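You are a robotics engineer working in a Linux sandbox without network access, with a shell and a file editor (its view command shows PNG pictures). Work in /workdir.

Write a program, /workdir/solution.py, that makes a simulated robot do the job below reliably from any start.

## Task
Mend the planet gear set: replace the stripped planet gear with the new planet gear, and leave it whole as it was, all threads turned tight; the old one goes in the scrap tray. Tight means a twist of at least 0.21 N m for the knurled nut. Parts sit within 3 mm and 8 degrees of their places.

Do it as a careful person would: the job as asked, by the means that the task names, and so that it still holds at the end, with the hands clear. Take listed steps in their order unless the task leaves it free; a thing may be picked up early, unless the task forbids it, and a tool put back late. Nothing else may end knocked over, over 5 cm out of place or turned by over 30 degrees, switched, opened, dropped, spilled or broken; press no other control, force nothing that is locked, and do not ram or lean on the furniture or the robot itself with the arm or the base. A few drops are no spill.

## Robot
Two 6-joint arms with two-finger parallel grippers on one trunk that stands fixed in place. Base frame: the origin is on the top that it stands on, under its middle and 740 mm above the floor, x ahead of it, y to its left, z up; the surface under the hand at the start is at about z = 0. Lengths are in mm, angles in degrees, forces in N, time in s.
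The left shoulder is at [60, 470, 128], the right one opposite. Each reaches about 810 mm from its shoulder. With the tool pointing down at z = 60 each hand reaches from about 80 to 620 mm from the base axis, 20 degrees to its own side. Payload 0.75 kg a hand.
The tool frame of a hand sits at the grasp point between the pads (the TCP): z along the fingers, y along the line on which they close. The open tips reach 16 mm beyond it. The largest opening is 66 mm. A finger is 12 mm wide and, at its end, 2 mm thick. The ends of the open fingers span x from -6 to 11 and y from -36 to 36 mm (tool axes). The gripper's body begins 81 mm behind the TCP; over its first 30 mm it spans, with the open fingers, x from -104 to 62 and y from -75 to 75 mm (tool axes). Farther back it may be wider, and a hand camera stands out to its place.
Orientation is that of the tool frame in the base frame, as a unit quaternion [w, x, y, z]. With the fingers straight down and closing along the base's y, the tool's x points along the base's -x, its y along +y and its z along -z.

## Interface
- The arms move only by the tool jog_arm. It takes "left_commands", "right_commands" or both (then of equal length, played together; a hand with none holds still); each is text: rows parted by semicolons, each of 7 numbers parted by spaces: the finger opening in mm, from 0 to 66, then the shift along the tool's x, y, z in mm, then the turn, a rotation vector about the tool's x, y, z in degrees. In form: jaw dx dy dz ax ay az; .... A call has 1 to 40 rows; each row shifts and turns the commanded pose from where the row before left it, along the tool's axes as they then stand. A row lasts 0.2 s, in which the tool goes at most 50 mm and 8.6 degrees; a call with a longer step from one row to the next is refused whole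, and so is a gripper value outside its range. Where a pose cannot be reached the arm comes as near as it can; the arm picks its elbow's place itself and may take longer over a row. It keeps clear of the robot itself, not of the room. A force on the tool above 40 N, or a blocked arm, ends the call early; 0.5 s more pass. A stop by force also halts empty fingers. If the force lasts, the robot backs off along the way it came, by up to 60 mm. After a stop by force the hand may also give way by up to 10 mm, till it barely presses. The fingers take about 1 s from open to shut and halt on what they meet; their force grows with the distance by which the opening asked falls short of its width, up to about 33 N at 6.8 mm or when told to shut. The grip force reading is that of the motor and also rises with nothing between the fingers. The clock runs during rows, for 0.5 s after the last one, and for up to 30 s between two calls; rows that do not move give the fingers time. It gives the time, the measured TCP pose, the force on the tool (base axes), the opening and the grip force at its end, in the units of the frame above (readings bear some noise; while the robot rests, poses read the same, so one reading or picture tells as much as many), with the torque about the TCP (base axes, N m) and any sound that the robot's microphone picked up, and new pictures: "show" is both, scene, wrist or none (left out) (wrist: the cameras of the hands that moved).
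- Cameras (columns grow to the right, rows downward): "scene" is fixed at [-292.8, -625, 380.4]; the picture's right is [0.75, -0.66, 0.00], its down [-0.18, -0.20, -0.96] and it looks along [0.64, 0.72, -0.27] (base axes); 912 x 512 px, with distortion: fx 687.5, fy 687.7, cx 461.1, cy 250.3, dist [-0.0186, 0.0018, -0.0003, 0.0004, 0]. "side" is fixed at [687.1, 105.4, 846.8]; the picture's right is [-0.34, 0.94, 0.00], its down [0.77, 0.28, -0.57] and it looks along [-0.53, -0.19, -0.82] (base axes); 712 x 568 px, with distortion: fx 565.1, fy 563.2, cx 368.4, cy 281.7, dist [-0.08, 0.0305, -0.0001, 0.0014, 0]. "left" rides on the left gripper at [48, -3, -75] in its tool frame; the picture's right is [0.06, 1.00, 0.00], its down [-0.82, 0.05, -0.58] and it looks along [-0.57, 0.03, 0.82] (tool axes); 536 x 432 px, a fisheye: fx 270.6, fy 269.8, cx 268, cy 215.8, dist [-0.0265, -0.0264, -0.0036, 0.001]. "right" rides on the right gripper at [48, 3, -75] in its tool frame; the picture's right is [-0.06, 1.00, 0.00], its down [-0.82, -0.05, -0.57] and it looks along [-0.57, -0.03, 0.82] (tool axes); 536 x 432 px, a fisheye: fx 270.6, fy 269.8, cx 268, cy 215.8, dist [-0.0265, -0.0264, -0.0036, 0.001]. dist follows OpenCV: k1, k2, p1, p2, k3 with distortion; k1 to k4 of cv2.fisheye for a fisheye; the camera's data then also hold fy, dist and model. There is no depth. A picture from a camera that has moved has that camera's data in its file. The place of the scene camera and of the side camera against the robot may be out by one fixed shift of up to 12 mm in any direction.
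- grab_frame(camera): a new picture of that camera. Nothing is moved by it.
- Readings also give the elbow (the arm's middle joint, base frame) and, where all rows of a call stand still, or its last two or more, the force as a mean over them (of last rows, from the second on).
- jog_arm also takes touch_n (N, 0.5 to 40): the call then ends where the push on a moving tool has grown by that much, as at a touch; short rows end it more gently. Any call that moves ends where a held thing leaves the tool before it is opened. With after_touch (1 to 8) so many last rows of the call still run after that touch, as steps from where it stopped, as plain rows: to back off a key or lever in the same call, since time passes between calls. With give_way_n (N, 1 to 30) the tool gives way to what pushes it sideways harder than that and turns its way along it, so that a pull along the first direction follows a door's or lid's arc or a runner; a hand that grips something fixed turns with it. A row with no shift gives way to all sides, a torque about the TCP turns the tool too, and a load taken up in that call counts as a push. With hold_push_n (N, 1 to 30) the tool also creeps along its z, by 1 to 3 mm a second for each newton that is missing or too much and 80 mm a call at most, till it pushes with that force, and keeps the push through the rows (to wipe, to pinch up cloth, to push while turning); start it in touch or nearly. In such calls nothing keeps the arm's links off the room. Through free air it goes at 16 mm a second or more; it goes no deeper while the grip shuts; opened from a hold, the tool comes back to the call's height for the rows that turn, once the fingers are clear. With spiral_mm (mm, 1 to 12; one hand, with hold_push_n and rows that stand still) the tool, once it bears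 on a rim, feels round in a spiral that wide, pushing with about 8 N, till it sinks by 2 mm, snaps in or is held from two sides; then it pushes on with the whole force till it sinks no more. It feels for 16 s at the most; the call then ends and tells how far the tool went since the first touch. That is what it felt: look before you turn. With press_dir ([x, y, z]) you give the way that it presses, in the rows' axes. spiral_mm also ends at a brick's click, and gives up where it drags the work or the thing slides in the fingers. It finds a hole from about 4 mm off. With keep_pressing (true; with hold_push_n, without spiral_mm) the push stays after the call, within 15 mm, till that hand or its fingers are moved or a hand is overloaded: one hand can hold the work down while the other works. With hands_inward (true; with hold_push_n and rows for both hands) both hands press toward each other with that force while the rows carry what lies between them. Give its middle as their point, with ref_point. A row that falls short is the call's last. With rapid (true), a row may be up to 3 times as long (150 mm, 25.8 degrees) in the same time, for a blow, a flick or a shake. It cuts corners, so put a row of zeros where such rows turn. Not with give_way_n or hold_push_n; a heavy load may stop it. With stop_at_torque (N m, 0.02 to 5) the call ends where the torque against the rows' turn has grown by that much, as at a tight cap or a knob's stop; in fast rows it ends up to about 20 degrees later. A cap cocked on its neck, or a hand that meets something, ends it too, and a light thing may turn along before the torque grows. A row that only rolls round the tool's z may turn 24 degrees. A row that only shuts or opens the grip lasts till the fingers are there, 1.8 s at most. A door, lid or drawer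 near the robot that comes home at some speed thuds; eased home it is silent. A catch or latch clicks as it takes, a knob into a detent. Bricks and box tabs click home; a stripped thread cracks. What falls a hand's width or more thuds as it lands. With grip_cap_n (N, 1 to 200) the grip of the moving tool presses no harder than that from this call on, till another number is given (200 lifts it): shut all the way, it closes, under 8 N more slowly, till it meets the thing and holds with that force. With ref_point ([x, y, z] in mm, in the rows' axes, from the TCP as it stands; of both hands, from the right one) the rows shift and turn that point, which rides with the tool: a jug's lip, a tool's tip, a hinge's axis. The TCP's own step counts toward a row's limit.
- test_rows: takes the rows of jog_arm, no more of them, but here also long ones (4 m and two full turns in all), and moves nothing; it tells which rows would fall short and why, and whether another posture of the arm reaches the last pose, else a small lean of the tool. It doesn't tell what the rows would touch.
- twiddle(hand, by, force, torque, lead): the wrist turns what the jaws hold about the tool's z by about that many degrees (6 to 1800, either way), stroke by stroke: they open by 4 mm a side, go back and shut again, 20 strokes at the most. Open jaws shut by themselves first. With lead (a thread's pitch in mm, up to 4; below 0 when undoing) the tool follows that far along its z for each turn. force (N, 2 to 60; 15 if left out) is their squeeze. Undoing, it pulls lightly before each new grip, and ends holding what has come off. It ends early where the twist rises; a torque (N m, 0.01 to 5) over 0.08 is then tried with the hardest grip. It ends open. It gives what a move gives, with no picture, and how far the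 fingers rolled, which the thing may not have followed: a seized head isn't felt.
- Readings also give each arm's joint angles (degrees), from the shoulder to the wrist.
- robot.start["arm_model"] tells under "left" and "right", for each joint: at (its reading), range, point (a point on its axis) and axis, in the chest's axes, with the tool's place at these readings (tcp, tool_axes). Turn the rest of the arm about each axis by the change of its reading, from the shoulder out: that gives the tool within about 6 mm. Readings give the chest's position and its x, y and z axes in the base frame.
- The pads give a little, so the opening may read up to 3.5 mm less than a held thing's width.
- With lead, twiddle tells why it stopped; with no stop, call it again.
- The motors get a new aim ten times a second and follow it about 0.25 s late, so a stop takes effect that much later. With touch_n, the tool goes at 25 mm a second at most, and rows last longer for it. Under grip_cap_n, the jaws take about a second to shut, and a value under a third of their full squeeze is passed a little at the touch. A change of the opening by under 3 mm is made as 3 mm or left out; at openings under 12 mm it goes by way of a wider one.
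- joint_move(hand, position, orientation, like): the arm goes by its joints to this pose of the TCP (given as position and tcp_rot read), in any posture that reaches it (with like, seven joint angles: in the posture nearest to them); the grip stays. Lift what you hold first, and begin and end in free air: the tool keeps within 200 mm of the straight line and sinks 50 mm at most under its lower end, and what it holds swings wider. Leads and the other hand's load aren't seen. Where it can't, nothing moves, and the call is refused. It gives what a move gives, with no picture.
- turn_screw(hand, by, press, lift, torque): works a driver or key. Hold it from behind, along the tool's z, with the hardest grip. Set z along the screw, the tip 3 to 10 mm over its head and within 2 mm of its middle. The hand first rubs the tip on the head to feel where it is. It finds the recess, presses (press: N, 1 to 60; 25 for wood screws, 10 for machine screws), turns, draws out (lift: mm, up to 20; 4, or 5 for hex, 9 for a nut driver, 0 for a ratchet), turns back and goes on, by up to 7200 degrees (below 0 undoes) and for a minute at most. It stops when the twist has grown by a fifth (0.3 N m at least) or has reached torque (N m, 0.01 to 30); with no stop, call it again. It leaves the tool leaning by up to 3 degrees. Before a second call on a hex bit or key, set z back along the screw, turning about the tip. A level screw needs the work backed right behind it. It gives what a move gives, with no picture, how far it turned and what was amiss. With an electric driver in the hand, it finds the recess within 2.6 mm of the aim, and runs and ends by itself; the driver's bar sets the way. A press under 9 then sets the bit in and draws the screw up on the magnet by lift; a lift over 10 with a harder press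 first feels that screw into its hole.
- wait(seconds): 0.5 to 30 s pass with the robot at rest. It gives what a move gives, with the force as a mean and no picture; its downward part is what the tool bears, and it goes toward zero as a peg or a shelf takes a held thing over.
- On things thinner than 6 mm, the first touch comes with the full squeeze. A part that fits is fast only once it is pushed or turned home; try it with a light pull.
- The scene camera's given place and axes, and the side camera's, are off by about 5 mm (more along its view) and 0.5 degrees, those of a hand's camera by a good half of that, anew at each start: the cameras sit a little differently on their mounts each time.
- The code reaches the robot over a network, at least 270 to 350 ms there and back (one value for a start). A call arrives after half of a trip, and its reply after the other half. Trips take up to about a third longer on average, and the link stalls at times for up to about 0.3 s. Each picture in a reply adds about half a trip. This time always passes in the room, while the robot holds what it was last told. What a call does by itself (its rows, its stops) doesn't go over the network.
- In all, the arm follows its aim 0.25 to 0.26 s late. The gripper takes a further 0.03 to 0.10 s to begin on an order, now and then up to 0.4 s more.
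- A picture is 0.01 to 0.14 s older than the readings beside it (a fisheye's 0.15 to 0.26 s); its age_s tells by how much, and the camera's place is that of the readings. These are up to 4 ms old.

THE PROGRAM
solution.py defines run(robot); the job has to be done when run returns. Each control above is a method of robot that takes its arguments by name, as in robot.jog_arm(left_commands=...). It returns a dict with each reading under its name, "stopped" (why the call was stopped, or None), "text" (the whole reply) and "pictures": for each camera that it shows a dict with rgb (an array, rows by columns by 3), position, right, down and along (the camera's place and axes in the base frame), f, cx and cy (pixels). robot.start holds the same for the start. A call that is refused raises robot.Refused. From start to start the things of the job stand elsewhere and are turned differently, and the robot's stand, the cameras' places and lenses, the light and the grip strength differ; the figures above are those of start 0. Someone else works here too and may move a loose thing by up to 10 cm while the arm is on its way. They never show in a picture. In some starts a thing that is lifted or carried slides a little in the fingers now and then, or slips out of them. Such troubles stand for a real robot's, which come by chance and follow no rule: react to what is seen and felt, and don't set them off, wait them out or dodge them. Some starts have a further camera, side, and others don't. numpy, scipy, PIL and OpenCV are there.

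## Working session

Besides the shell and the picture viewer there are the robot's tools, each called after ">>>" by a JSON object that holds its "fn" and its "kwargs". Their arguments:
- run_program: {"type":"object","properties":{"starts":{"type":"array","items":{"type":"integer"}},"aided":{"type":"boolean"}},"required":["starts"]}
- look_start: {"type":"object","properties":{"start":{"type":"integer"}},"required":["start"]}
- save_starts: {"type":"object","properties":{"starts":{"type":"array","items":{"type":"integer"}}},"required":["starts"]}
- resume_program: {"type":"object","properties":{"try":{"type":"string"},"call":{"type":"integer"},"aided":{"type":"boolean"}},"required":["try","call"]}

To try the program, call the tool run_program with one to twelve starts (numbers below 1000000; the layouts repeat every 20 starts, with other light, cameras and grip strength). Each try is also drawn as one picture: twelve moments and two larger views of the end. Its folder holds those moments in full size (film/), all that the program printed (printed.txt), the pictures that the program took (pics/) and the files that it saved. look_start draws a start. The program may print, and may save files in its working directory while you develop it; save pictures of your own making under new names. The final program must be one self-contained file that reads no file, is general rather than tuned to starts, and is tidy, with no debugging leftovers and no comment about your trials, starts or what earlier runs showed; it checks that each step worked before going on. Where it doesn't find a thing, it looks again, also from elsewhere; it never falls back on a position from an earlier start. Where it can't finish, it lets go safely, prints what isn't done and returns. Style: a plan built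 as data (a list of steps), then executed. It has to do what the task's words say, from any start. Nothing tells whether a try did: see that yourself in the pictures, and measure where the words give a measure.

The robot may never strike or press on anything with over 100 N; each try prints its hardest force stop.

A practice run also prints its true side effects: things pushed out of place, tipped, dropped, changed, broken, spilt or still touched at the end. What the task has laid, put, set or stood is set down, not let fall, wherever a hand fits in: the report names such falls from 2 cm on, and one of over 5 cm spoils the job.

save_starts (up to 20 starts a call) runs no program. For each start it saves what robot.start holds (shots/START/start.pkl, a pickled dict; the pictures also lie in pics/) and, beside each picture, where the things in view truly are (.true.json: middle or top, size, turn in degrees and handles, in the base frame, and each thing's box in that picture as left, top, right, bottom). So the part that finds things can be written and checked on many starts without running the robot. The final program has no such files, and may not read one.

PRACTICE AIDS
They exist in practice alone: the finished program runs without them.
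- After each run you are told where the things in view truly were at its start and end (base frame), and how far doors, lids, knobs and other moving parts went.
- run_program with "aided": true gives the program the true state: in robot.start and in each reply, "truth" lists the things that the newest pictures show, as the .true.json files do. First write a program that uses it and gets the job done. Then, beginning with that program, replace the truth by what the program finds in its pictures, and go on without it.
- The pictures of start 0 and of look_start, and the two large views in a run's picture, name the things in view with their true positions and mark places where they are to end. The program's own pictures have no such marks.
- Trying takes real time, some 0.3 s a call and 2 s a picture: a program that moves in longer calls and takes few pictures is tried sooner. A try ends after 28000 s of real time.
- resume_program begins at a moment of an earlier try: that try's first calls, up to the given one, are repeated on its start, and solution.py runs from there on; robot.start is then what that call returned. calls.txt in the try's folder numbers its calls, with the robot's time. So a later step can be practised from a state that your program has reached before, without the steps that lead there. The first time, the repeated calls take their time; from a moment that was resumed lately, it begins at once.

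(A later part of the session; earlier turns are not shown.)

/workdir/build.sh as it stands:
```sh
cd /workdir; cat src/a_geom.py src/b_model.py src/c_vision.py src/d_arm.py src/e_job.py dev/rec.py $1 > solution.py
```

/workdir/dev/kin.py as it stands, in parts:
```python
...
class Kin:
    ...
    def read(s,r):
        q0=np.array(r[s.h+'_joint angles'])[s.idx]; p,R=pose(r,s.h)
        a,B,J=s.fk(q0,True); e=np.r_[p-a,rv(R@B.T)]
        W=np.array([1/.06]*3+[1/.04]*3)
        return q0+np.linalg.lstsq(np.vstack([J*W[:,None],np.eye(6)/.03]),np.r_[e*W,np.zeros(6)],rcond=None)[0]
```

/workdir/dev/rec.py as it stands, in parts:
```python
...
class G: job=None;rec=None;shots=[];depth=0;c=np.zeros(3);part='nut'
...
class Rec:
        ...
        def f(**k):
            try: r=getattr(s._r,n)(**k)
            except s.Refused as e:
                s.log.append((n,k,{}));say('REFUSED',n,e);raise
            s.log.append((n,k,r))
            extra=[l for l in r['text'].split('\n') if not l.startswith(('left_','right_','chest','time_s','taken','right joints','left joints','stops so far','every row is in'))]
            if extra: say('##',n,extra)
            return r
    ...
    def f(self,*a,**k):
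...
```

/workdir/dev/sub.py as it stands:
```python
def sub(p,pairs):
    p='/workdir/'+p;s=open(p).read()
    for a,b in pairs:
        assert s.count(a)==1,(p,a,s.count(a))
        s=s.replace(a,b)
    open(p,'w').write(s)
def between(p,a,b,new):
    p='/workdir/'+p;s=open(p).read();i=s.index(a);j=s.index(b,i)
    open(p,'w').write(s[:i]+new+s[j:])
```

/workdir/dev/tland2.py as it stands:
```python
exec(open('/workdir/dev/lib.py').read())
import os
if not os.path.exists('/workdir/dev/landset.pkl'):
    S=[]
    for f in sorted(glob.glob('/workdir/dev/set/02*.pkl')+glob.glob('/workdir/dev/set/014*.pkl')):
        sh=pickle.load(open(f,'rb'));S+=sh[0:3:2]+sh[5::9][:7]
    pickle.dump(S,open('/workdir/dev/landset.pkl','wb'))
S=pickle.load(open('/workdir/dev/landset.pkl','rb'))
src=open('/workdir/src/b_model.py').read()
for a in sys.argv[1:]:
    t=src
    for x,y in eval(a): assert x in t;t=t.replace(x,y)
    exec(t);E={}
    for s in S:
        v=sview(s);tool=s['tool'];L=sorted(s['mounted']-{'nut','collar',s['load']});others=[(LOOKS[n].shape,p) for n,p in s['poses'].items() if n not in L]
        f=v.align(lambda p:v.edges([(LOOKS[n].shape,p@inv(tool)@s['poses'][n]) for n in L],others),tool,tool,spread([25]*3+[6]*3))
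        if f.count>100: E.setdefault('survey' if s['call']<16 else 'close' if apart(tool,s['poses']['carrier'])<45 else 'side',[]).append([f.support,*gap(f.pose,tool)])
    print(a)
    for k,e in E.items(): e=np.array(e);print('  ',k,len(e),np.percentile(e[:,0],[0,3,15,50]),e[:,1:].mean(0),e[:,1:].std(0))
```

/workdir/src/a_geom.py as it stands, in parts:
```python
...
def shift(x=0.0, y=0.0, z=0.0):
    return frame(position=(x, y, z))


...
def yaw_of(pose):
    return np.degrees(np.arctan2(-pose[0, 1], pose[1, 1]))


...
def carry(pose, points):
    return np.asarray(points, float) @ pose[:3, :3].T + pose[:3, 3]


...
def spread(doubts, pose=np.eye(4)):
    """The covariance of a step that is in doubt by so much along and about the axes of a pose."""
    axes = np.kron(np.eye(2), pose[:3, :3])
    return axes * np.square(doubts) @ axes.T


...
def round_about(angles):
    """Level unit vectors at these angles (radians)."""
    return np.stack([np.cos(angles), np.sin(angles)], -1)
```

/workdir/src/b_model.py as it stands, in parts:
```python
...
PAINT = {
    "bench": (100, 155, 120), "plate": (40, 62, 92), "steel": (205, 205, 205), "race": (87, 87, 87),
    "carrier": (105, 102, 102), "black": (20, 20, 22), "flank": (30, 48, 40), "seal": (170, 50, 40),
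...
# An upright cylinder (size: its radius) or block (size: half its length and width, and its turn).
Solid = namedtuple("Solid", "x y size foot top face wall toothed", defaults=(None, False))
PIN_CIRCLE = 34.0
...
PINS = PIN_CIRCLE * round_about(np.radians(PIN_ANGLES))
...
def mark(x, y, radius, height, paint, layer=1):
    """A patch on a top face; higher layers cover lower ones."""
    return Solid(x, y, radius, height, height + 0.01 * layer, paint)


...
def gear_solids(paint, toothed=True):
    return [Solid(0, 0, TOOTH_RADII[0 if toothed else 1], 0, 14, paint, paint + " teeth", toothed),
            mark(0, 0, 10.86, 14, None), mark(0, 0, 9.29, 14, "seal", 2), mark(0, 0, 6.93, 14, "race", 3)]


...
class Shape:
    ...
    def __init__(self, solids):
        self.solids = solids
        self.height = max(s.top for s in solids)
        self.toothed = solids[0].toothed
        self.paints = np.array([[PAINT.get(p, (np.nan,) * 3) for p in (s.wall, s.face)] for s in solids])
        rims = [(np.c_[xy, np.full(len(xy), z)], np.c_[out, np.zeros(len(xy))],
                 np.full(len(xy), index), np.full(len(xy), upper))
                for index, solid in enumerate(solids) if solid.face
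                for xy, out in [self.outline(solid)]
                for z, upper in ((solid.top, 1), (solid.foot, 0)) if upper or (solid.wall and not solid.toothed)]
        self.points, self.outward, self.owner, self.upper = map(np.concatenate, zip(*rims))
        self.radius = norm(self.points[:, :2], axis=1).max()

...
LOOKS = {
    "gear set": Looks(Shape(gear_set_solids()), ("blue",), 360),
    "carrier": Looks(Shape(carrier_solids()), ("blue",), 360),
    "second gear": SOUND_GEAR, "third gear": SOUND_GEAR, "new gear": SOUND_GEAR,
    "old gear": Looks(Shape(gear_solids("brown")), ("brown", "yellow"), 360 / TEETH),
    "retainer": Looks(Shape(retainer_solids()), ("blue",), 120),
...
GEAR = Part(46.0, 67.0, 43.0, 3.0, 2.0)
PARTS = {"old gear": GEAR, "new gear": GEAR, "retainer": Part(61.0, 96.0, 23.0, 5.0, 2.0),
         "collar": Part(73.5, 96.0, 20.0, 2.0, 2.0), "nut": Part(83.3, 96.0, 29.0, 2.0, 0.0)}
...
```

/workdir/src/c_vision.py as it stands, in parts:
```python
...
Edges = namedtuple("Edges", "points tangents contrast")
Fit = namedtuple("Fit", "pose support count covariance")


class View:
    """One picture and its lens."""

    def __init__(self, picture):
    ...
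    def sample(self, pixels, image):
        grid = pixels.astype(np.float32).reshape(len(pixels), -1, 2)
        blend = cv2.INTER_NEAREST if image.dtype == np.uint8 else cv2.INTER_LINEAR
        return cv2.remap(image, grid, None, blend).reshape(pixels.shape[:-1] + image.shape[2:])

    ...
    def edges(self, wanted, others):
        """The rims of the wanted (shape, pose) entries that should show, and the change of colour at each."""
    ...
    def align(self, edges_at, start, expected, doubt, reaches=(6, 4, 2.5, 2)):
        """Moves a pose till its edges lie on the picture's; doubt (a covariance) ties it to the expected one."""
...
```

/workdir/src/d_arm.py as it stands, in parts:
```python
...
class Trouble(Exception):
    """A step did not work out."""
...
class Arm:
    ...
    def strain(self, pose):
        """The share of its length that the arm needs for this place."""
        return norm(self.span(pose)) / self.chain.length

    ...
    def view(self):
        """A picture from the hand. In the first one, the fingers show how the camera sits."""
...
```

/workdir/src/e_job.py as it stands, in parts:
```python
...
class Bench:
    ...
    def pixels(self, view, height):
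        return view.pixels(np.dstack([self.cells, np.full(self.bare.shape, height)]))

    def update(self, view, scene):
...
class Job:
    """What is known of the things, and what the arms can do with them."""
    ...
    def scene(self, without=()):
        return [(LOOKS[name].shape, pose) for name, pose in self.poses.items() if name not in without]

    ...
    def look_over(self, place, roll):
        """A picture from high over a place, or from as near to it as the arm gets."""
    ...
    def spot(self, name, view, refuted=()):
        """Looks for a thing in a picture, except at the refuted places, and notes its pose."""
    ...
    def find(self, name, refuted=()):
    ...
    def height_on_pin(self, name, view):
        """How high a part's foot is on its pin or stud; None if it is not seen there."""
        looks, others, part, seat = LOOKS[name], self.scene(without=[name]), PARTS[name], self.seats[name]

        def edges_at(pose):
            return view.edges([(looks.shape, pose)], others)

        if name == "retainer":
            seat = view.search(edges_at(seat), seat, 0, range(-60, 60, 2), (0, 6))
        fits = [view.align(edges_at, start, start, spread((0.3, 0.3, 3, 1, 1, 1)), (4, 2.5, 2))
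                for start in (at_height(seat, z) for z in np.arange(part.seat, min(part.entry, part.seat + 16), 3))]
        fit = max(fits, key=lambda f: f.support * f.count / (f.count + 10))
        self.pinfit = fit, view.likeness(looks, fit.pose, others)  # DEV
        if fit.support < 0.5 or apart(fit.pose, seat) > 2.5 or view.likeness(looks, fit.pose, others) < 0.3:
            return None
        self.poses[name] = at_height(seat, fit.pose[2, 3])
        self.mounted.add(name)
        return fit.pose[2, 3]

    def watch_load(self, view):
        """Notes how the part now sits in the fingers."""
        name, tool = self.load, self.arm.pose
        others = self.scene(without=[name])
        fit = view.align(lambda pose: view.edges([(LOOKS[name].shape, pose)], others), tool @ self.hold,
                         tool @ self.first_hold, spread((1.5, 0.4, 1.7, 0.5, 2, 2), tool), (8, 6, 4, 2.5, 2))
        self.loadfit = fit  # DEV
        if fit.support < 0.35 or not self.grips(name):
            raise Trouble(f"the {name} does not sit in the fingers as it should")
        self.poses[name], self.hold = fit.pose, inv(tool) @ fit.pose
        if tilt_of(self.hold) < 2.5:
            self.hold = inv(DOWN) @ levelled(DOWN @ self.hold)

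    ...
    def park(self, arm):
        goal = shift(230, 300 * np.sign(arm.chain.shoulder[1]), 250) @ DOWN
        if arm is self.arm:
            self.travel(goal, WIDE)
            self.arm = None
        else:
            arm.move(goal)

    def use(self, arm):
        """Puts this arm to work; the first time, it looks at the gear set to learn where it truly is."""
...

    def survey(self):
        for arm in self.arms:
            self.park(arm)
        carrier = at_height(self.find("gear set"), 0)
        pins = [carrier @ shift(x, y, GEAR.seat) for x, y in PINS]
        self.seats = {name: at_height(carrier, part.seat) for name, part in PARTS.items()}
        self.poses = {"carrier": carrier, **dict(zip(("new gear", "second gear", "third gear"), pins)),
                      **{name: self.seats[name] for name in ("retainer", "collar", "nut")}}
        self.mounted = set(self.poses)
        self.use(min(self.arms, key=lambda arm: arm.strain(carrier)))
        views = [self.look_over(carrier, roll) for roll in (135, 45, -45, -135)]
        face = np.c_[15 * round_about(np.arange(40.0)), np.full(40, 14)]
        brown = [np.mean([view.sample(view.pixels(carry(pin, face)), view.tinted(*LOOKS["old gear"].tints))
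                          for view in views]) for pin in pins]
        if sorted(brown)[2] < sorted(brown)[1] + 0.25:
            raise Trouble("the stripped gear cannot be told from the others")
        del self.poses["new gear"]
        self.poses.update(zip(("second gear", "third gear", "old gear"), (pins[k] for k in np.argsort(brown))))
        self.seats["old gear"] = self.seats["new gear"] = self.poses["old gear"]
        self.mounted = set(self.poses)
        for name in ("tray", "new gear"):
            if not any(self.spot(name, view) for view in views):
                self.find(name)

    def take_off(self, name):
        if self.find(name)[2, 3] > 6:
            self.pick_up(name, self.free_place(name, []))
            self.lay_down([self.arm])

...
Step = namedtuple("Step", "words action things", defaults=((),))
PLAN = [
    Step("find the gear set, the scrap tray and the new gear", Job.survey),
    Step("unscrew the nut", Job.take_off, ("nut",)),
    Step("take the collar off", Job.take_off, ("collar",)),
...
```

View /tmp/a.png

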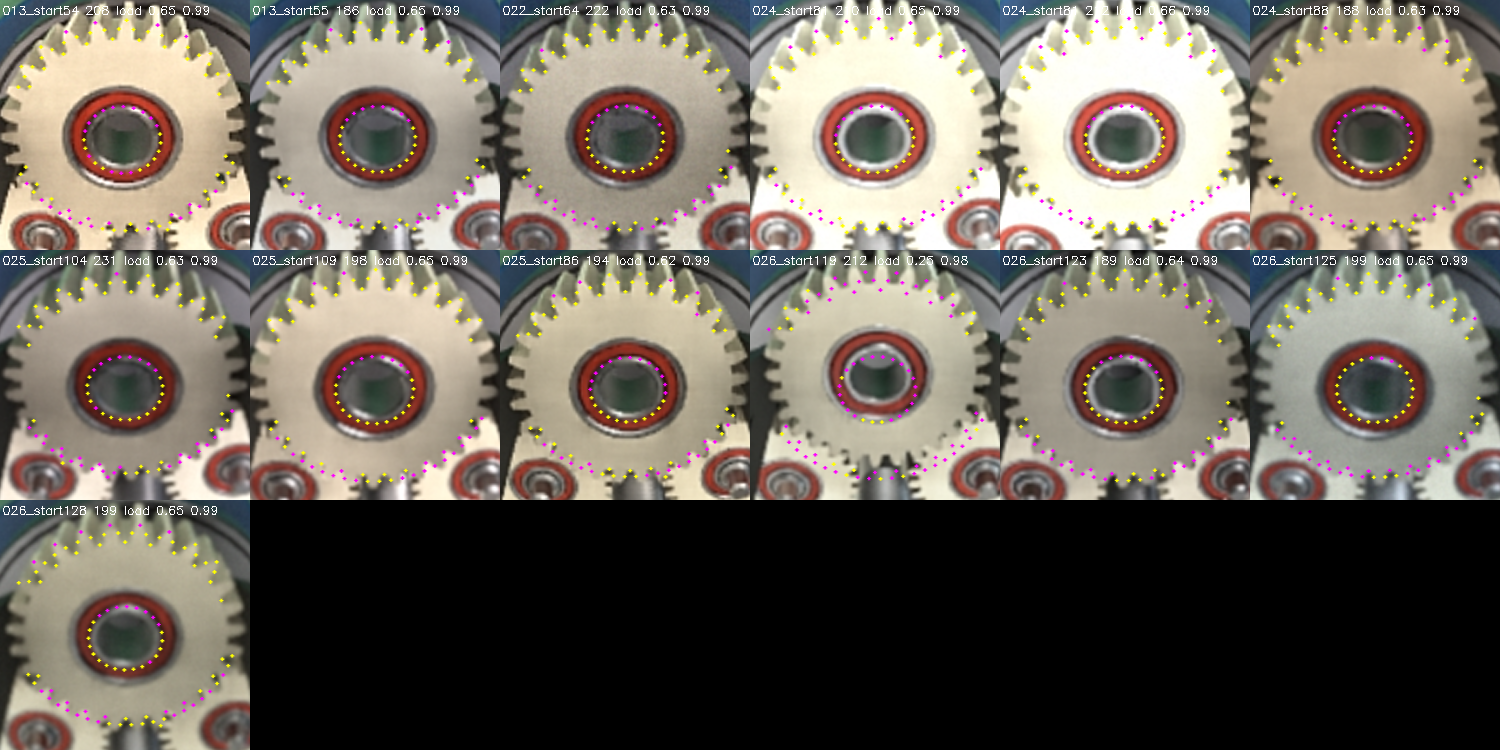

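```bash
cd /workdir && cat > /tmp/e.py <<'EOF'
exec(open('dev/sub.py').read())
sub('src/b_model.py',[('''            mark(0, 0, 10.86, 14, None), mark(0, 0, 9.29, 14, "seal", 2), mark(0, 0, 6.93, 14, "race", 3)]''','''            mark(0, 0, 10.86, 14, "race")._replace(faint=True),
            mark(0, 0, 9.29, 14, "seal", 2), mark(0, 0, 6.93, 14, "race", 3)]'''),
('''Solid = namedtuple("Solid", "x y size foot top face wall toothed", defaults=(None, False))''','''# The rim of a faint one shows only in some lights.
Solid = namedtuple("Solid", "x y size foot top face wall toothed faint", defaults=(None, False, False))'''),
("enumerate(solids) if solid.face\n","enumerate(solids) if solid.face and not solid.faint\n")])
sub('src/c_vision.py',[('''Fit = namedtuple("Fit", "pose support count covariance")
''','''Fit = namedtuple("Fit", "pose support count covariance")


def best_of(fits):
    return max(fits, key=lambda fit: fit.support * fit.count / (fit.count + 10))
'''),("fit = max(fits, key=lambda f: f.support * f.count / (f.count + 10))","fit = best_of(fits)")])
sub('src/e_job.py',[('''        fits = [view.align(edges_at, start, start, spread((0.3, 0.3, 3, 1, 1, 1)), (4, 2.5, 2))
                for start in (at_height(seat, z) for z in np.arange(part.seat, min(part.entry, part.seat + 16), 3))]
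        fit = max(fits, key=lambda f: f.support * f.count / (f.count + 10))
''','''        starts = [at_height(seat, z) for z in np.arange(part.seat, min(part.entry, part.seat + 16), 3)]
        fit = best_of(view.align(edges_at, s, s, spread((0.3, 0.3, 3, 1, 1, 1)), (4, 2.5, 2)) for s in starts)
'''),
('''        others = self.scene(without=[name])
        fit = view.align(lambda pose: view.edges([(LOOKS[name].shape, pose)], others), tool @ self.hold,
                         tool @ self.first_hold, spread((1.5, 0.4, 1.7, 0.5, 2, 2), tool), (8, 6, 4, 2.5, 2))
''','''        others, doubt = self.scene(without=[name]), spread((1.5, 0.4, 1.7, 0.5, 2, 2), tool)

        def edges_at(pose):
            return view.edges([(LOOKS[name].shape, pose)], others)

        starts = [tool @ shift(z=slid) @ self.hold for slid in (0, 3, 6)]
        fit = best_of(view.align(edges_at, s, tool @ self.first_hold, doubt, (8, 6, 4, 2.5, 2)) for s in starts)
''')])
EOF
python /tmp/e.py; (python dev/tland2.py '[]';python dev/task.py nut) > /tmp/o1 & for n in old_gear new_gear collar retainer; do echo $n; python dev/task.py $n; done; wait; cat /tmp/o1
```

```text
old_gear
onpin 72 fail 0 mean [-0.24  0.13  0.04] sd [0.39 0.25 0.17] max [0.48 0.57 0.43] sup [0.79 0.8  0.82 0.86] like [0.92 0.92 0.93 0.95]
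spot 138 fail 0 mean [ 0.57  0.2  -0.95] sd [1.41 1.21 1.17] max [4.76 3.99 4.12] sup [0.66 0.71 0.74 0.82] like [0.85 0.86 0.88 0.92]
new_gear
spot 245 fail 0 mean [ 0.59 -0.01 -1.44] sd [1.11 1.22 1.26] max [6.79 4.17 9.8 ] sup [0.65 0.72 0.76 0.87] like [0.93 0.95 0.96 0.98]
load 136 fail 0 mean [-0.06  0.02 -0.72] sd [0.4  0.45 0.42] max [1.11 1.16 1.88] sup [0.65 0.67 0.72 0.77] like [0.98 0.98 0.99 0.99]
onpin 66 fail 0 mean [ 0.04 -0.05 -0.61] sd [0.42 0.29 0.33] max [0.49 0.95 1.61] sup [0.91 0.95 0.96 0.98] like [0.97 0.98 0.98 0.99]
collar
onpin 147 fail 0 mean [-0.29  0.08  0.32] sd [0.56 0.31 0.63] max [1.37 1.01 1.74] sup [0.68 0.76 0.83 0.94] like [0.73 0.73 0.75 0.79]
spot 221 fail 0 mean [ 0.37  0.2  -0.84] sd [0.82 0.86 0.67] max [3.47 2.84 2.64] sup [0.8  0.83 0.88 0.95] like [0.82 0.87 0.9  0.93]
load 146 fail 0 mean [-0.13  0.24 -0.14] sd [0.53 0.44 0.5 ] max [1.51 1.11 1.54] sup [0.81 0.88 0.89 1.  ] like [0.91 0.92 0.93 0.95]
retainer
onpin 153 fail 0 mean [ 3.33  4.28 -0.4 ] sd [3.27 5.65 0.31] max [9.   8.32 1.28] sup [0.72 0.75 0.79 0.84] like [0.92 0.94 0.95 0.96]
spot 212 fail 0 mean [ 4.55  4.08 -0.85] sd [2.72 6.46 0.82] max [ 9.21 12.15  3.64] sup [0.75 0.78 0.81 0.88] like [0.96 0.97 0.97 0.98]
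load 132 fail 0 mean [ 3.4   4.15 -0.13] sd [2.82 5.84 0.4 ] max [9.49 8.43 1.15] sup [0.71 0.73 0.76 0.83] like [0.92 0.94 0.95 0.96]
[]
   survey 118 [0.71 0.74 0.76 0.79] [-0.01  0.03  0.1  -0.02 -0.01 -0.  ] [0.15 0.29 0.1  0.1  0.05 0.03]
   close 223 [0.75 0.81 0.85 0.89] [-0.03  0.02 -0.03 -0.   -0.02  0.  ] [0.14 0.15 0.09 0.1  0.1  0.07]
   side 67 [0.6  0.66 0.71 0.81] [-0.07  0.   -0.53  0.26  0.1   0.1 ] [1.06 0.92 1.19 0.76 0.46 0.48]
onpin 1244 fail 0 mean [-0.   -0.   -0.54] sd [0.01 0.   0.38] max [0.03 0.02 1.84] sup [0.61 0.68 0.74 0.83] like [0.95 0.98 0.98 0.99]
spot 245 fail 0 mean [ 0.25  0.   -0.14] sd [0.68 0.7  0.43] max [2.07 2.01 1.39] sup [0.86 0.89 0.94 0.99] like [0.98 0.98 0.99 0.99]
load 129 fail 0 mean [ 0.05 -0.34 -0.52] sd [0.52 0.38 0.45] max [1.39 1.11 1.54] sup [0.44 0.59 0.69 0.82] like [0.86 0.97 0.98 0.99]
```

```bash
cd /workdir && for r in 125 160; do sed "s/\"race\": (87, 87, 87)/\"race\": ($r, $r, $r)/" src/b_model.py > /tmp/m$r.py; (python dev/tland2.py "[('(87, 87, 87)','($r,$r,$r)')]"; for n in old_gear new_gear; do python dev/task.py $n "exec(open('/tmp/m$r.py').read())"; done; python dev/tset.py /tmp/m$r.py) > /tmp/o$r & done; wait; cat /tmp/o125 /tmp/o160
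```

```text
[('(87, 87, 87)','(125,125,125)')]
   survey 118 [0.82 0.84 0.86 0.88] [-0.03  0.05  0.32 -0.02 -0.02 -0.  ] [0.16 0.3  0.12 0.1  0.05 0.03]
   close 223 [0.75 0.82 0.87 0.9 ] [-0.03 -0.01  0.07  0.01 -0.02 -0.  ] [0.15 0.15 0.13 0.1  0.1  0.08]
   side 67 [0.57 0.65 0.7  0.82] [-0.12 -0.03 -0.53  0.26  0.08  0.08] [0.87 0.98 1.18 0.75 0.49 0.48]
onpin 72 fail 0 mean [-0.24  0.13 -0.4 ] sd [0.39 0.25 0.2 ] max [0.49 0.57 0.85] sup [0.71 0.76 0.8  0.83] like [0.92 0.92 0.93 0.95]
spot 138 fail 0 mean [ 0.63  0.21 -1.24] sd [1.4  1.22 1.16] max [4.78 4.02 4.25] sup [0.65 0.68 0.72 0.81] like [0.84 0.85 0.88 0.92]
spot 245 fail 0 mean [ 0.62 -0.01 -1.64] sd [1.11 1.22 1.21] max [6.82 4.16 9.83] sup [0.78 0.79 0.83 0.95] like [0.94 0.95 0.96 0.98]
load 136 fail 0 mean [ 0.03  0.04 -1.  ] sd [0.4  0.46 0.42] max [1.18 1.18 2.03] sup [0.6  0.65 0.67 0.74] like [0.98 0.98 0.99 0.99]
onpin 66 fail 0 mean [ 0.04 -0.05 -0.76] sd [0.42 0.29 0.36] max [0.49 0.95 1.91] sup [0.83 0.85 0.87 0.92] like [0.97 0.98 0.98 0.99]
start40 side not found
side 77 [-15.21 -13.1   -0.73   0.59   0.05   0.69] [-0.02 -0.75 -0.    0.82  0.25  0.83] [12.84 11.5   0.78  0.88  0.88  0.91]
[('(87, 87, 87)','(160,160,160)')]
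   survey 118 [0.81 0.83 0.85 0.88] [-0.04  0.05  0.32 -0.02 -0.02 -0.01] [0.15 0.3  0.12 0.1  0.05 0.03]
   close 223 [0.74 0.82 0.87 0.9 ] [-0.03 -0.01  0.07  0.01 -0.02 -0.  ] [0.15 0.15 0.13 0.1  0.09 0.08]
   side 67 [0.58 0.65 0.7  0.82] [-0.13 -0.04 -0.53  0.26  0.08  0.08] [0.85 0.98 1.18 0.75 0.49 0.48]
onpin 72 fail 0 mean [-0.24  0.13 -0.42] sd [0.39 0.25 0.2 ] max [0.49 0.57 0.93] sup [0.7  0.73 0.78 0.82] like [0.92 0.93 0.93 0.94]
spot 138 fail 0 mean [ 0.62  0.22 -1.25] sd [1.4  1.22 1.16] max [4.79 4.03 4.26] sup [0.63 0.65 0.7  0.78] like [0.84 0.85 0.88 0.92]
spot 245 fail 0 mean [ 0.62 -0.01 -1.65] sd [1.11 1.22 1.2 ] max [6.82 4.16 9.83] sup [0.76 0.77 0.8  0.94] like [0.94 0.95 0.96 0.98]
load 136 fail 0 mean [ 0.01  0.04 -1.01] sd [0.4  0.46 0.41] max [1.16 1.17 2.03] sup [0.57 0.6  0.63 0.69] like [0.98 0.98 0.99 0.99]
onpin 66 fail 0 mean [ 0.04 -0.05 -0.75] sd [0.42 0.29 0.36] max [0.49 0.95 1.86] sup [0.78 0.78 0.82 0.88] like [0.97 0.98 0.98 0.99]
start40 side not found
side 77 [-15.2  -13.09  -0.72   0.6    0.05   0.69] [-0.01 -0.75 -0.01  0.82  0.22  0.83] [12.84 11.5   0.77  0.88  0.88  0.91]
```

```bash
cd /workdir && sed -i 's/"race": (87, 87, 87)/"race": (120, 120, 120)/' src/b_model.py && cat > /tmp/e.py <<'EOF'
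exec(open('dev/sub.py').read())
between('src/e_job.py','    def survey(self):','    def take_off(','''    def make_way(self):
        for arm in self.arms:
            self.park(arm)

    def survey(self):
        """Finds the gear set and looks at it from all sides; the stripped gear is the discoloured one."""
        self.poses, self.mounted = {}, set()
        carrier = self.missed["gear set"] = at_height(self.find("gear set"), 0)
        pins = [carrier @ shift(x, y, GEAR.seat) for x, y in PINS]
        self.seats = {name: at_height(carrier, part.seat) for name, part in PARTS.items()}
        self.poses = {"carrier": carrier, **dict(zip(("new gear", "second gear", "third gear"), pins)),
                      **{name: self.seats[name] for name in ("retainer", "collar", "nut")}}
        self.mounted = set(self.poses)
        self.use(min(self.arms, key=lambda arm: arm.strain(carrier)))
        views = [self.look_over(carrier, roll) for roll in (135, 45, -45, -135)]
        face = np.c_[15 * round_about(np.arange(40.0)), np.full(40, 14)]
        red, _, blue = np.median([[view.sample(view.pixels(carry(pin, face)), view.rgb) for view in views]
                                  for pin in pins], axis=(1, 2)).T
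        brown = red / (blue + 1)
        if brown.max() < 1.2 * np.median(brown):
            raise Trouble("the stripped gear cannot be told from the others")
        del self.poses["new gear"]
        self.poses.update(zip(("second gear", "third gear", "old gear"), (pins[k] for k in np.argsort(brown))))
        self.seats["old gear"] = self.seats["new gear"] = self.poses["old gear"]
        self.mounted = set(self.poses)
        for name, view in itertools.product(("tray", "new gear"), views):
            if name not in self.poses:
                self.spot(name, view)

''')
sub('src/e_job.py',[('''    Step("find the gear set, the scrap tray and the new gear", Job.survey),
''','''    Step("take the hands out of the cameras' way", Job.make_way),
    Step("find the gear set and its stripped gear", Job.survey),
    Step("find the scrap tray", Job.find, ("tray",)),
    Step("find the new gear", Job.find, ("new gear",)),
''')])
EOF
python /tmp/e.py; head -12 runs/013_start40/trace.txt | cut -c1-150; cat > dev/x_cams.py <<'EOF'

PLAN=PLAN[:4]+PLAN[-1:]
_run2=run
def run(robot):
    k=int(abs(robot.start['left_position'][0]*10)+abs(robot.start['pictures']['scene']['f']*10))%3
    P=robot.start['pictures'];P.pop('side',None)
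    if k==0: P.pop('scene')
    print('cams',list(P))
    _run2(robot)
    print({n:(p[:3,3].round().tolist(),round(yaw_of(p))) for n,p in G.job.poses.items() if n in('carrier','old gear','new gear','tray')})
EOF
sh build.sh dev/x_cams.py
```

```text
0 > survey t=0
2  move  miss [-0.1 1.2 -0.1] 
4  move  miss [ 0.4 -0.9 -0.6] 
5  spot gear set False T[ 0. 0. 55.] y-90 t0 f14
6  spot gear set True [297.3 -78.2 -5.7] 1 0 T[ 0. 0. 55.] y-90 t0 f14
7  move r[ -1.2 -0.7 200.8] y59 t0.1 o65.9 g0 F[ -6. -11. -5.] q0.01 miss [-1.2 -0.7 0.8] 
8  look [-7.8 8.5 0.6 2.8 -1.2 -1.6] 0.71 610
9  move r[ 1.1 -0.4 199.6] y-166 t0.2 o65.9 g0 F[ -7. -10. -5.] q-0.01 miss [ 1.1 -0.4 -0.4] 
10  look [ 0.6 -0.1 -0.2 -0.4 0.1 -0. ] 0.72 577
11  move r[ -0.3 -0.2 198.7] y104 t0.1 o65.9 g0 F[ 7. 11. 4.] q0.02 miss [-0.3 -0.2 -1.3] 
12  look [0.1 0. 0.4 0.2 0. 0. ] 0.76 630
13  move r[ 0.1 0.5 198.2] y14 t0.2 o65.9 g0 F[-5. -8. -4.] q0.05 miss [ 0.1 0.5 -1.8] 
```

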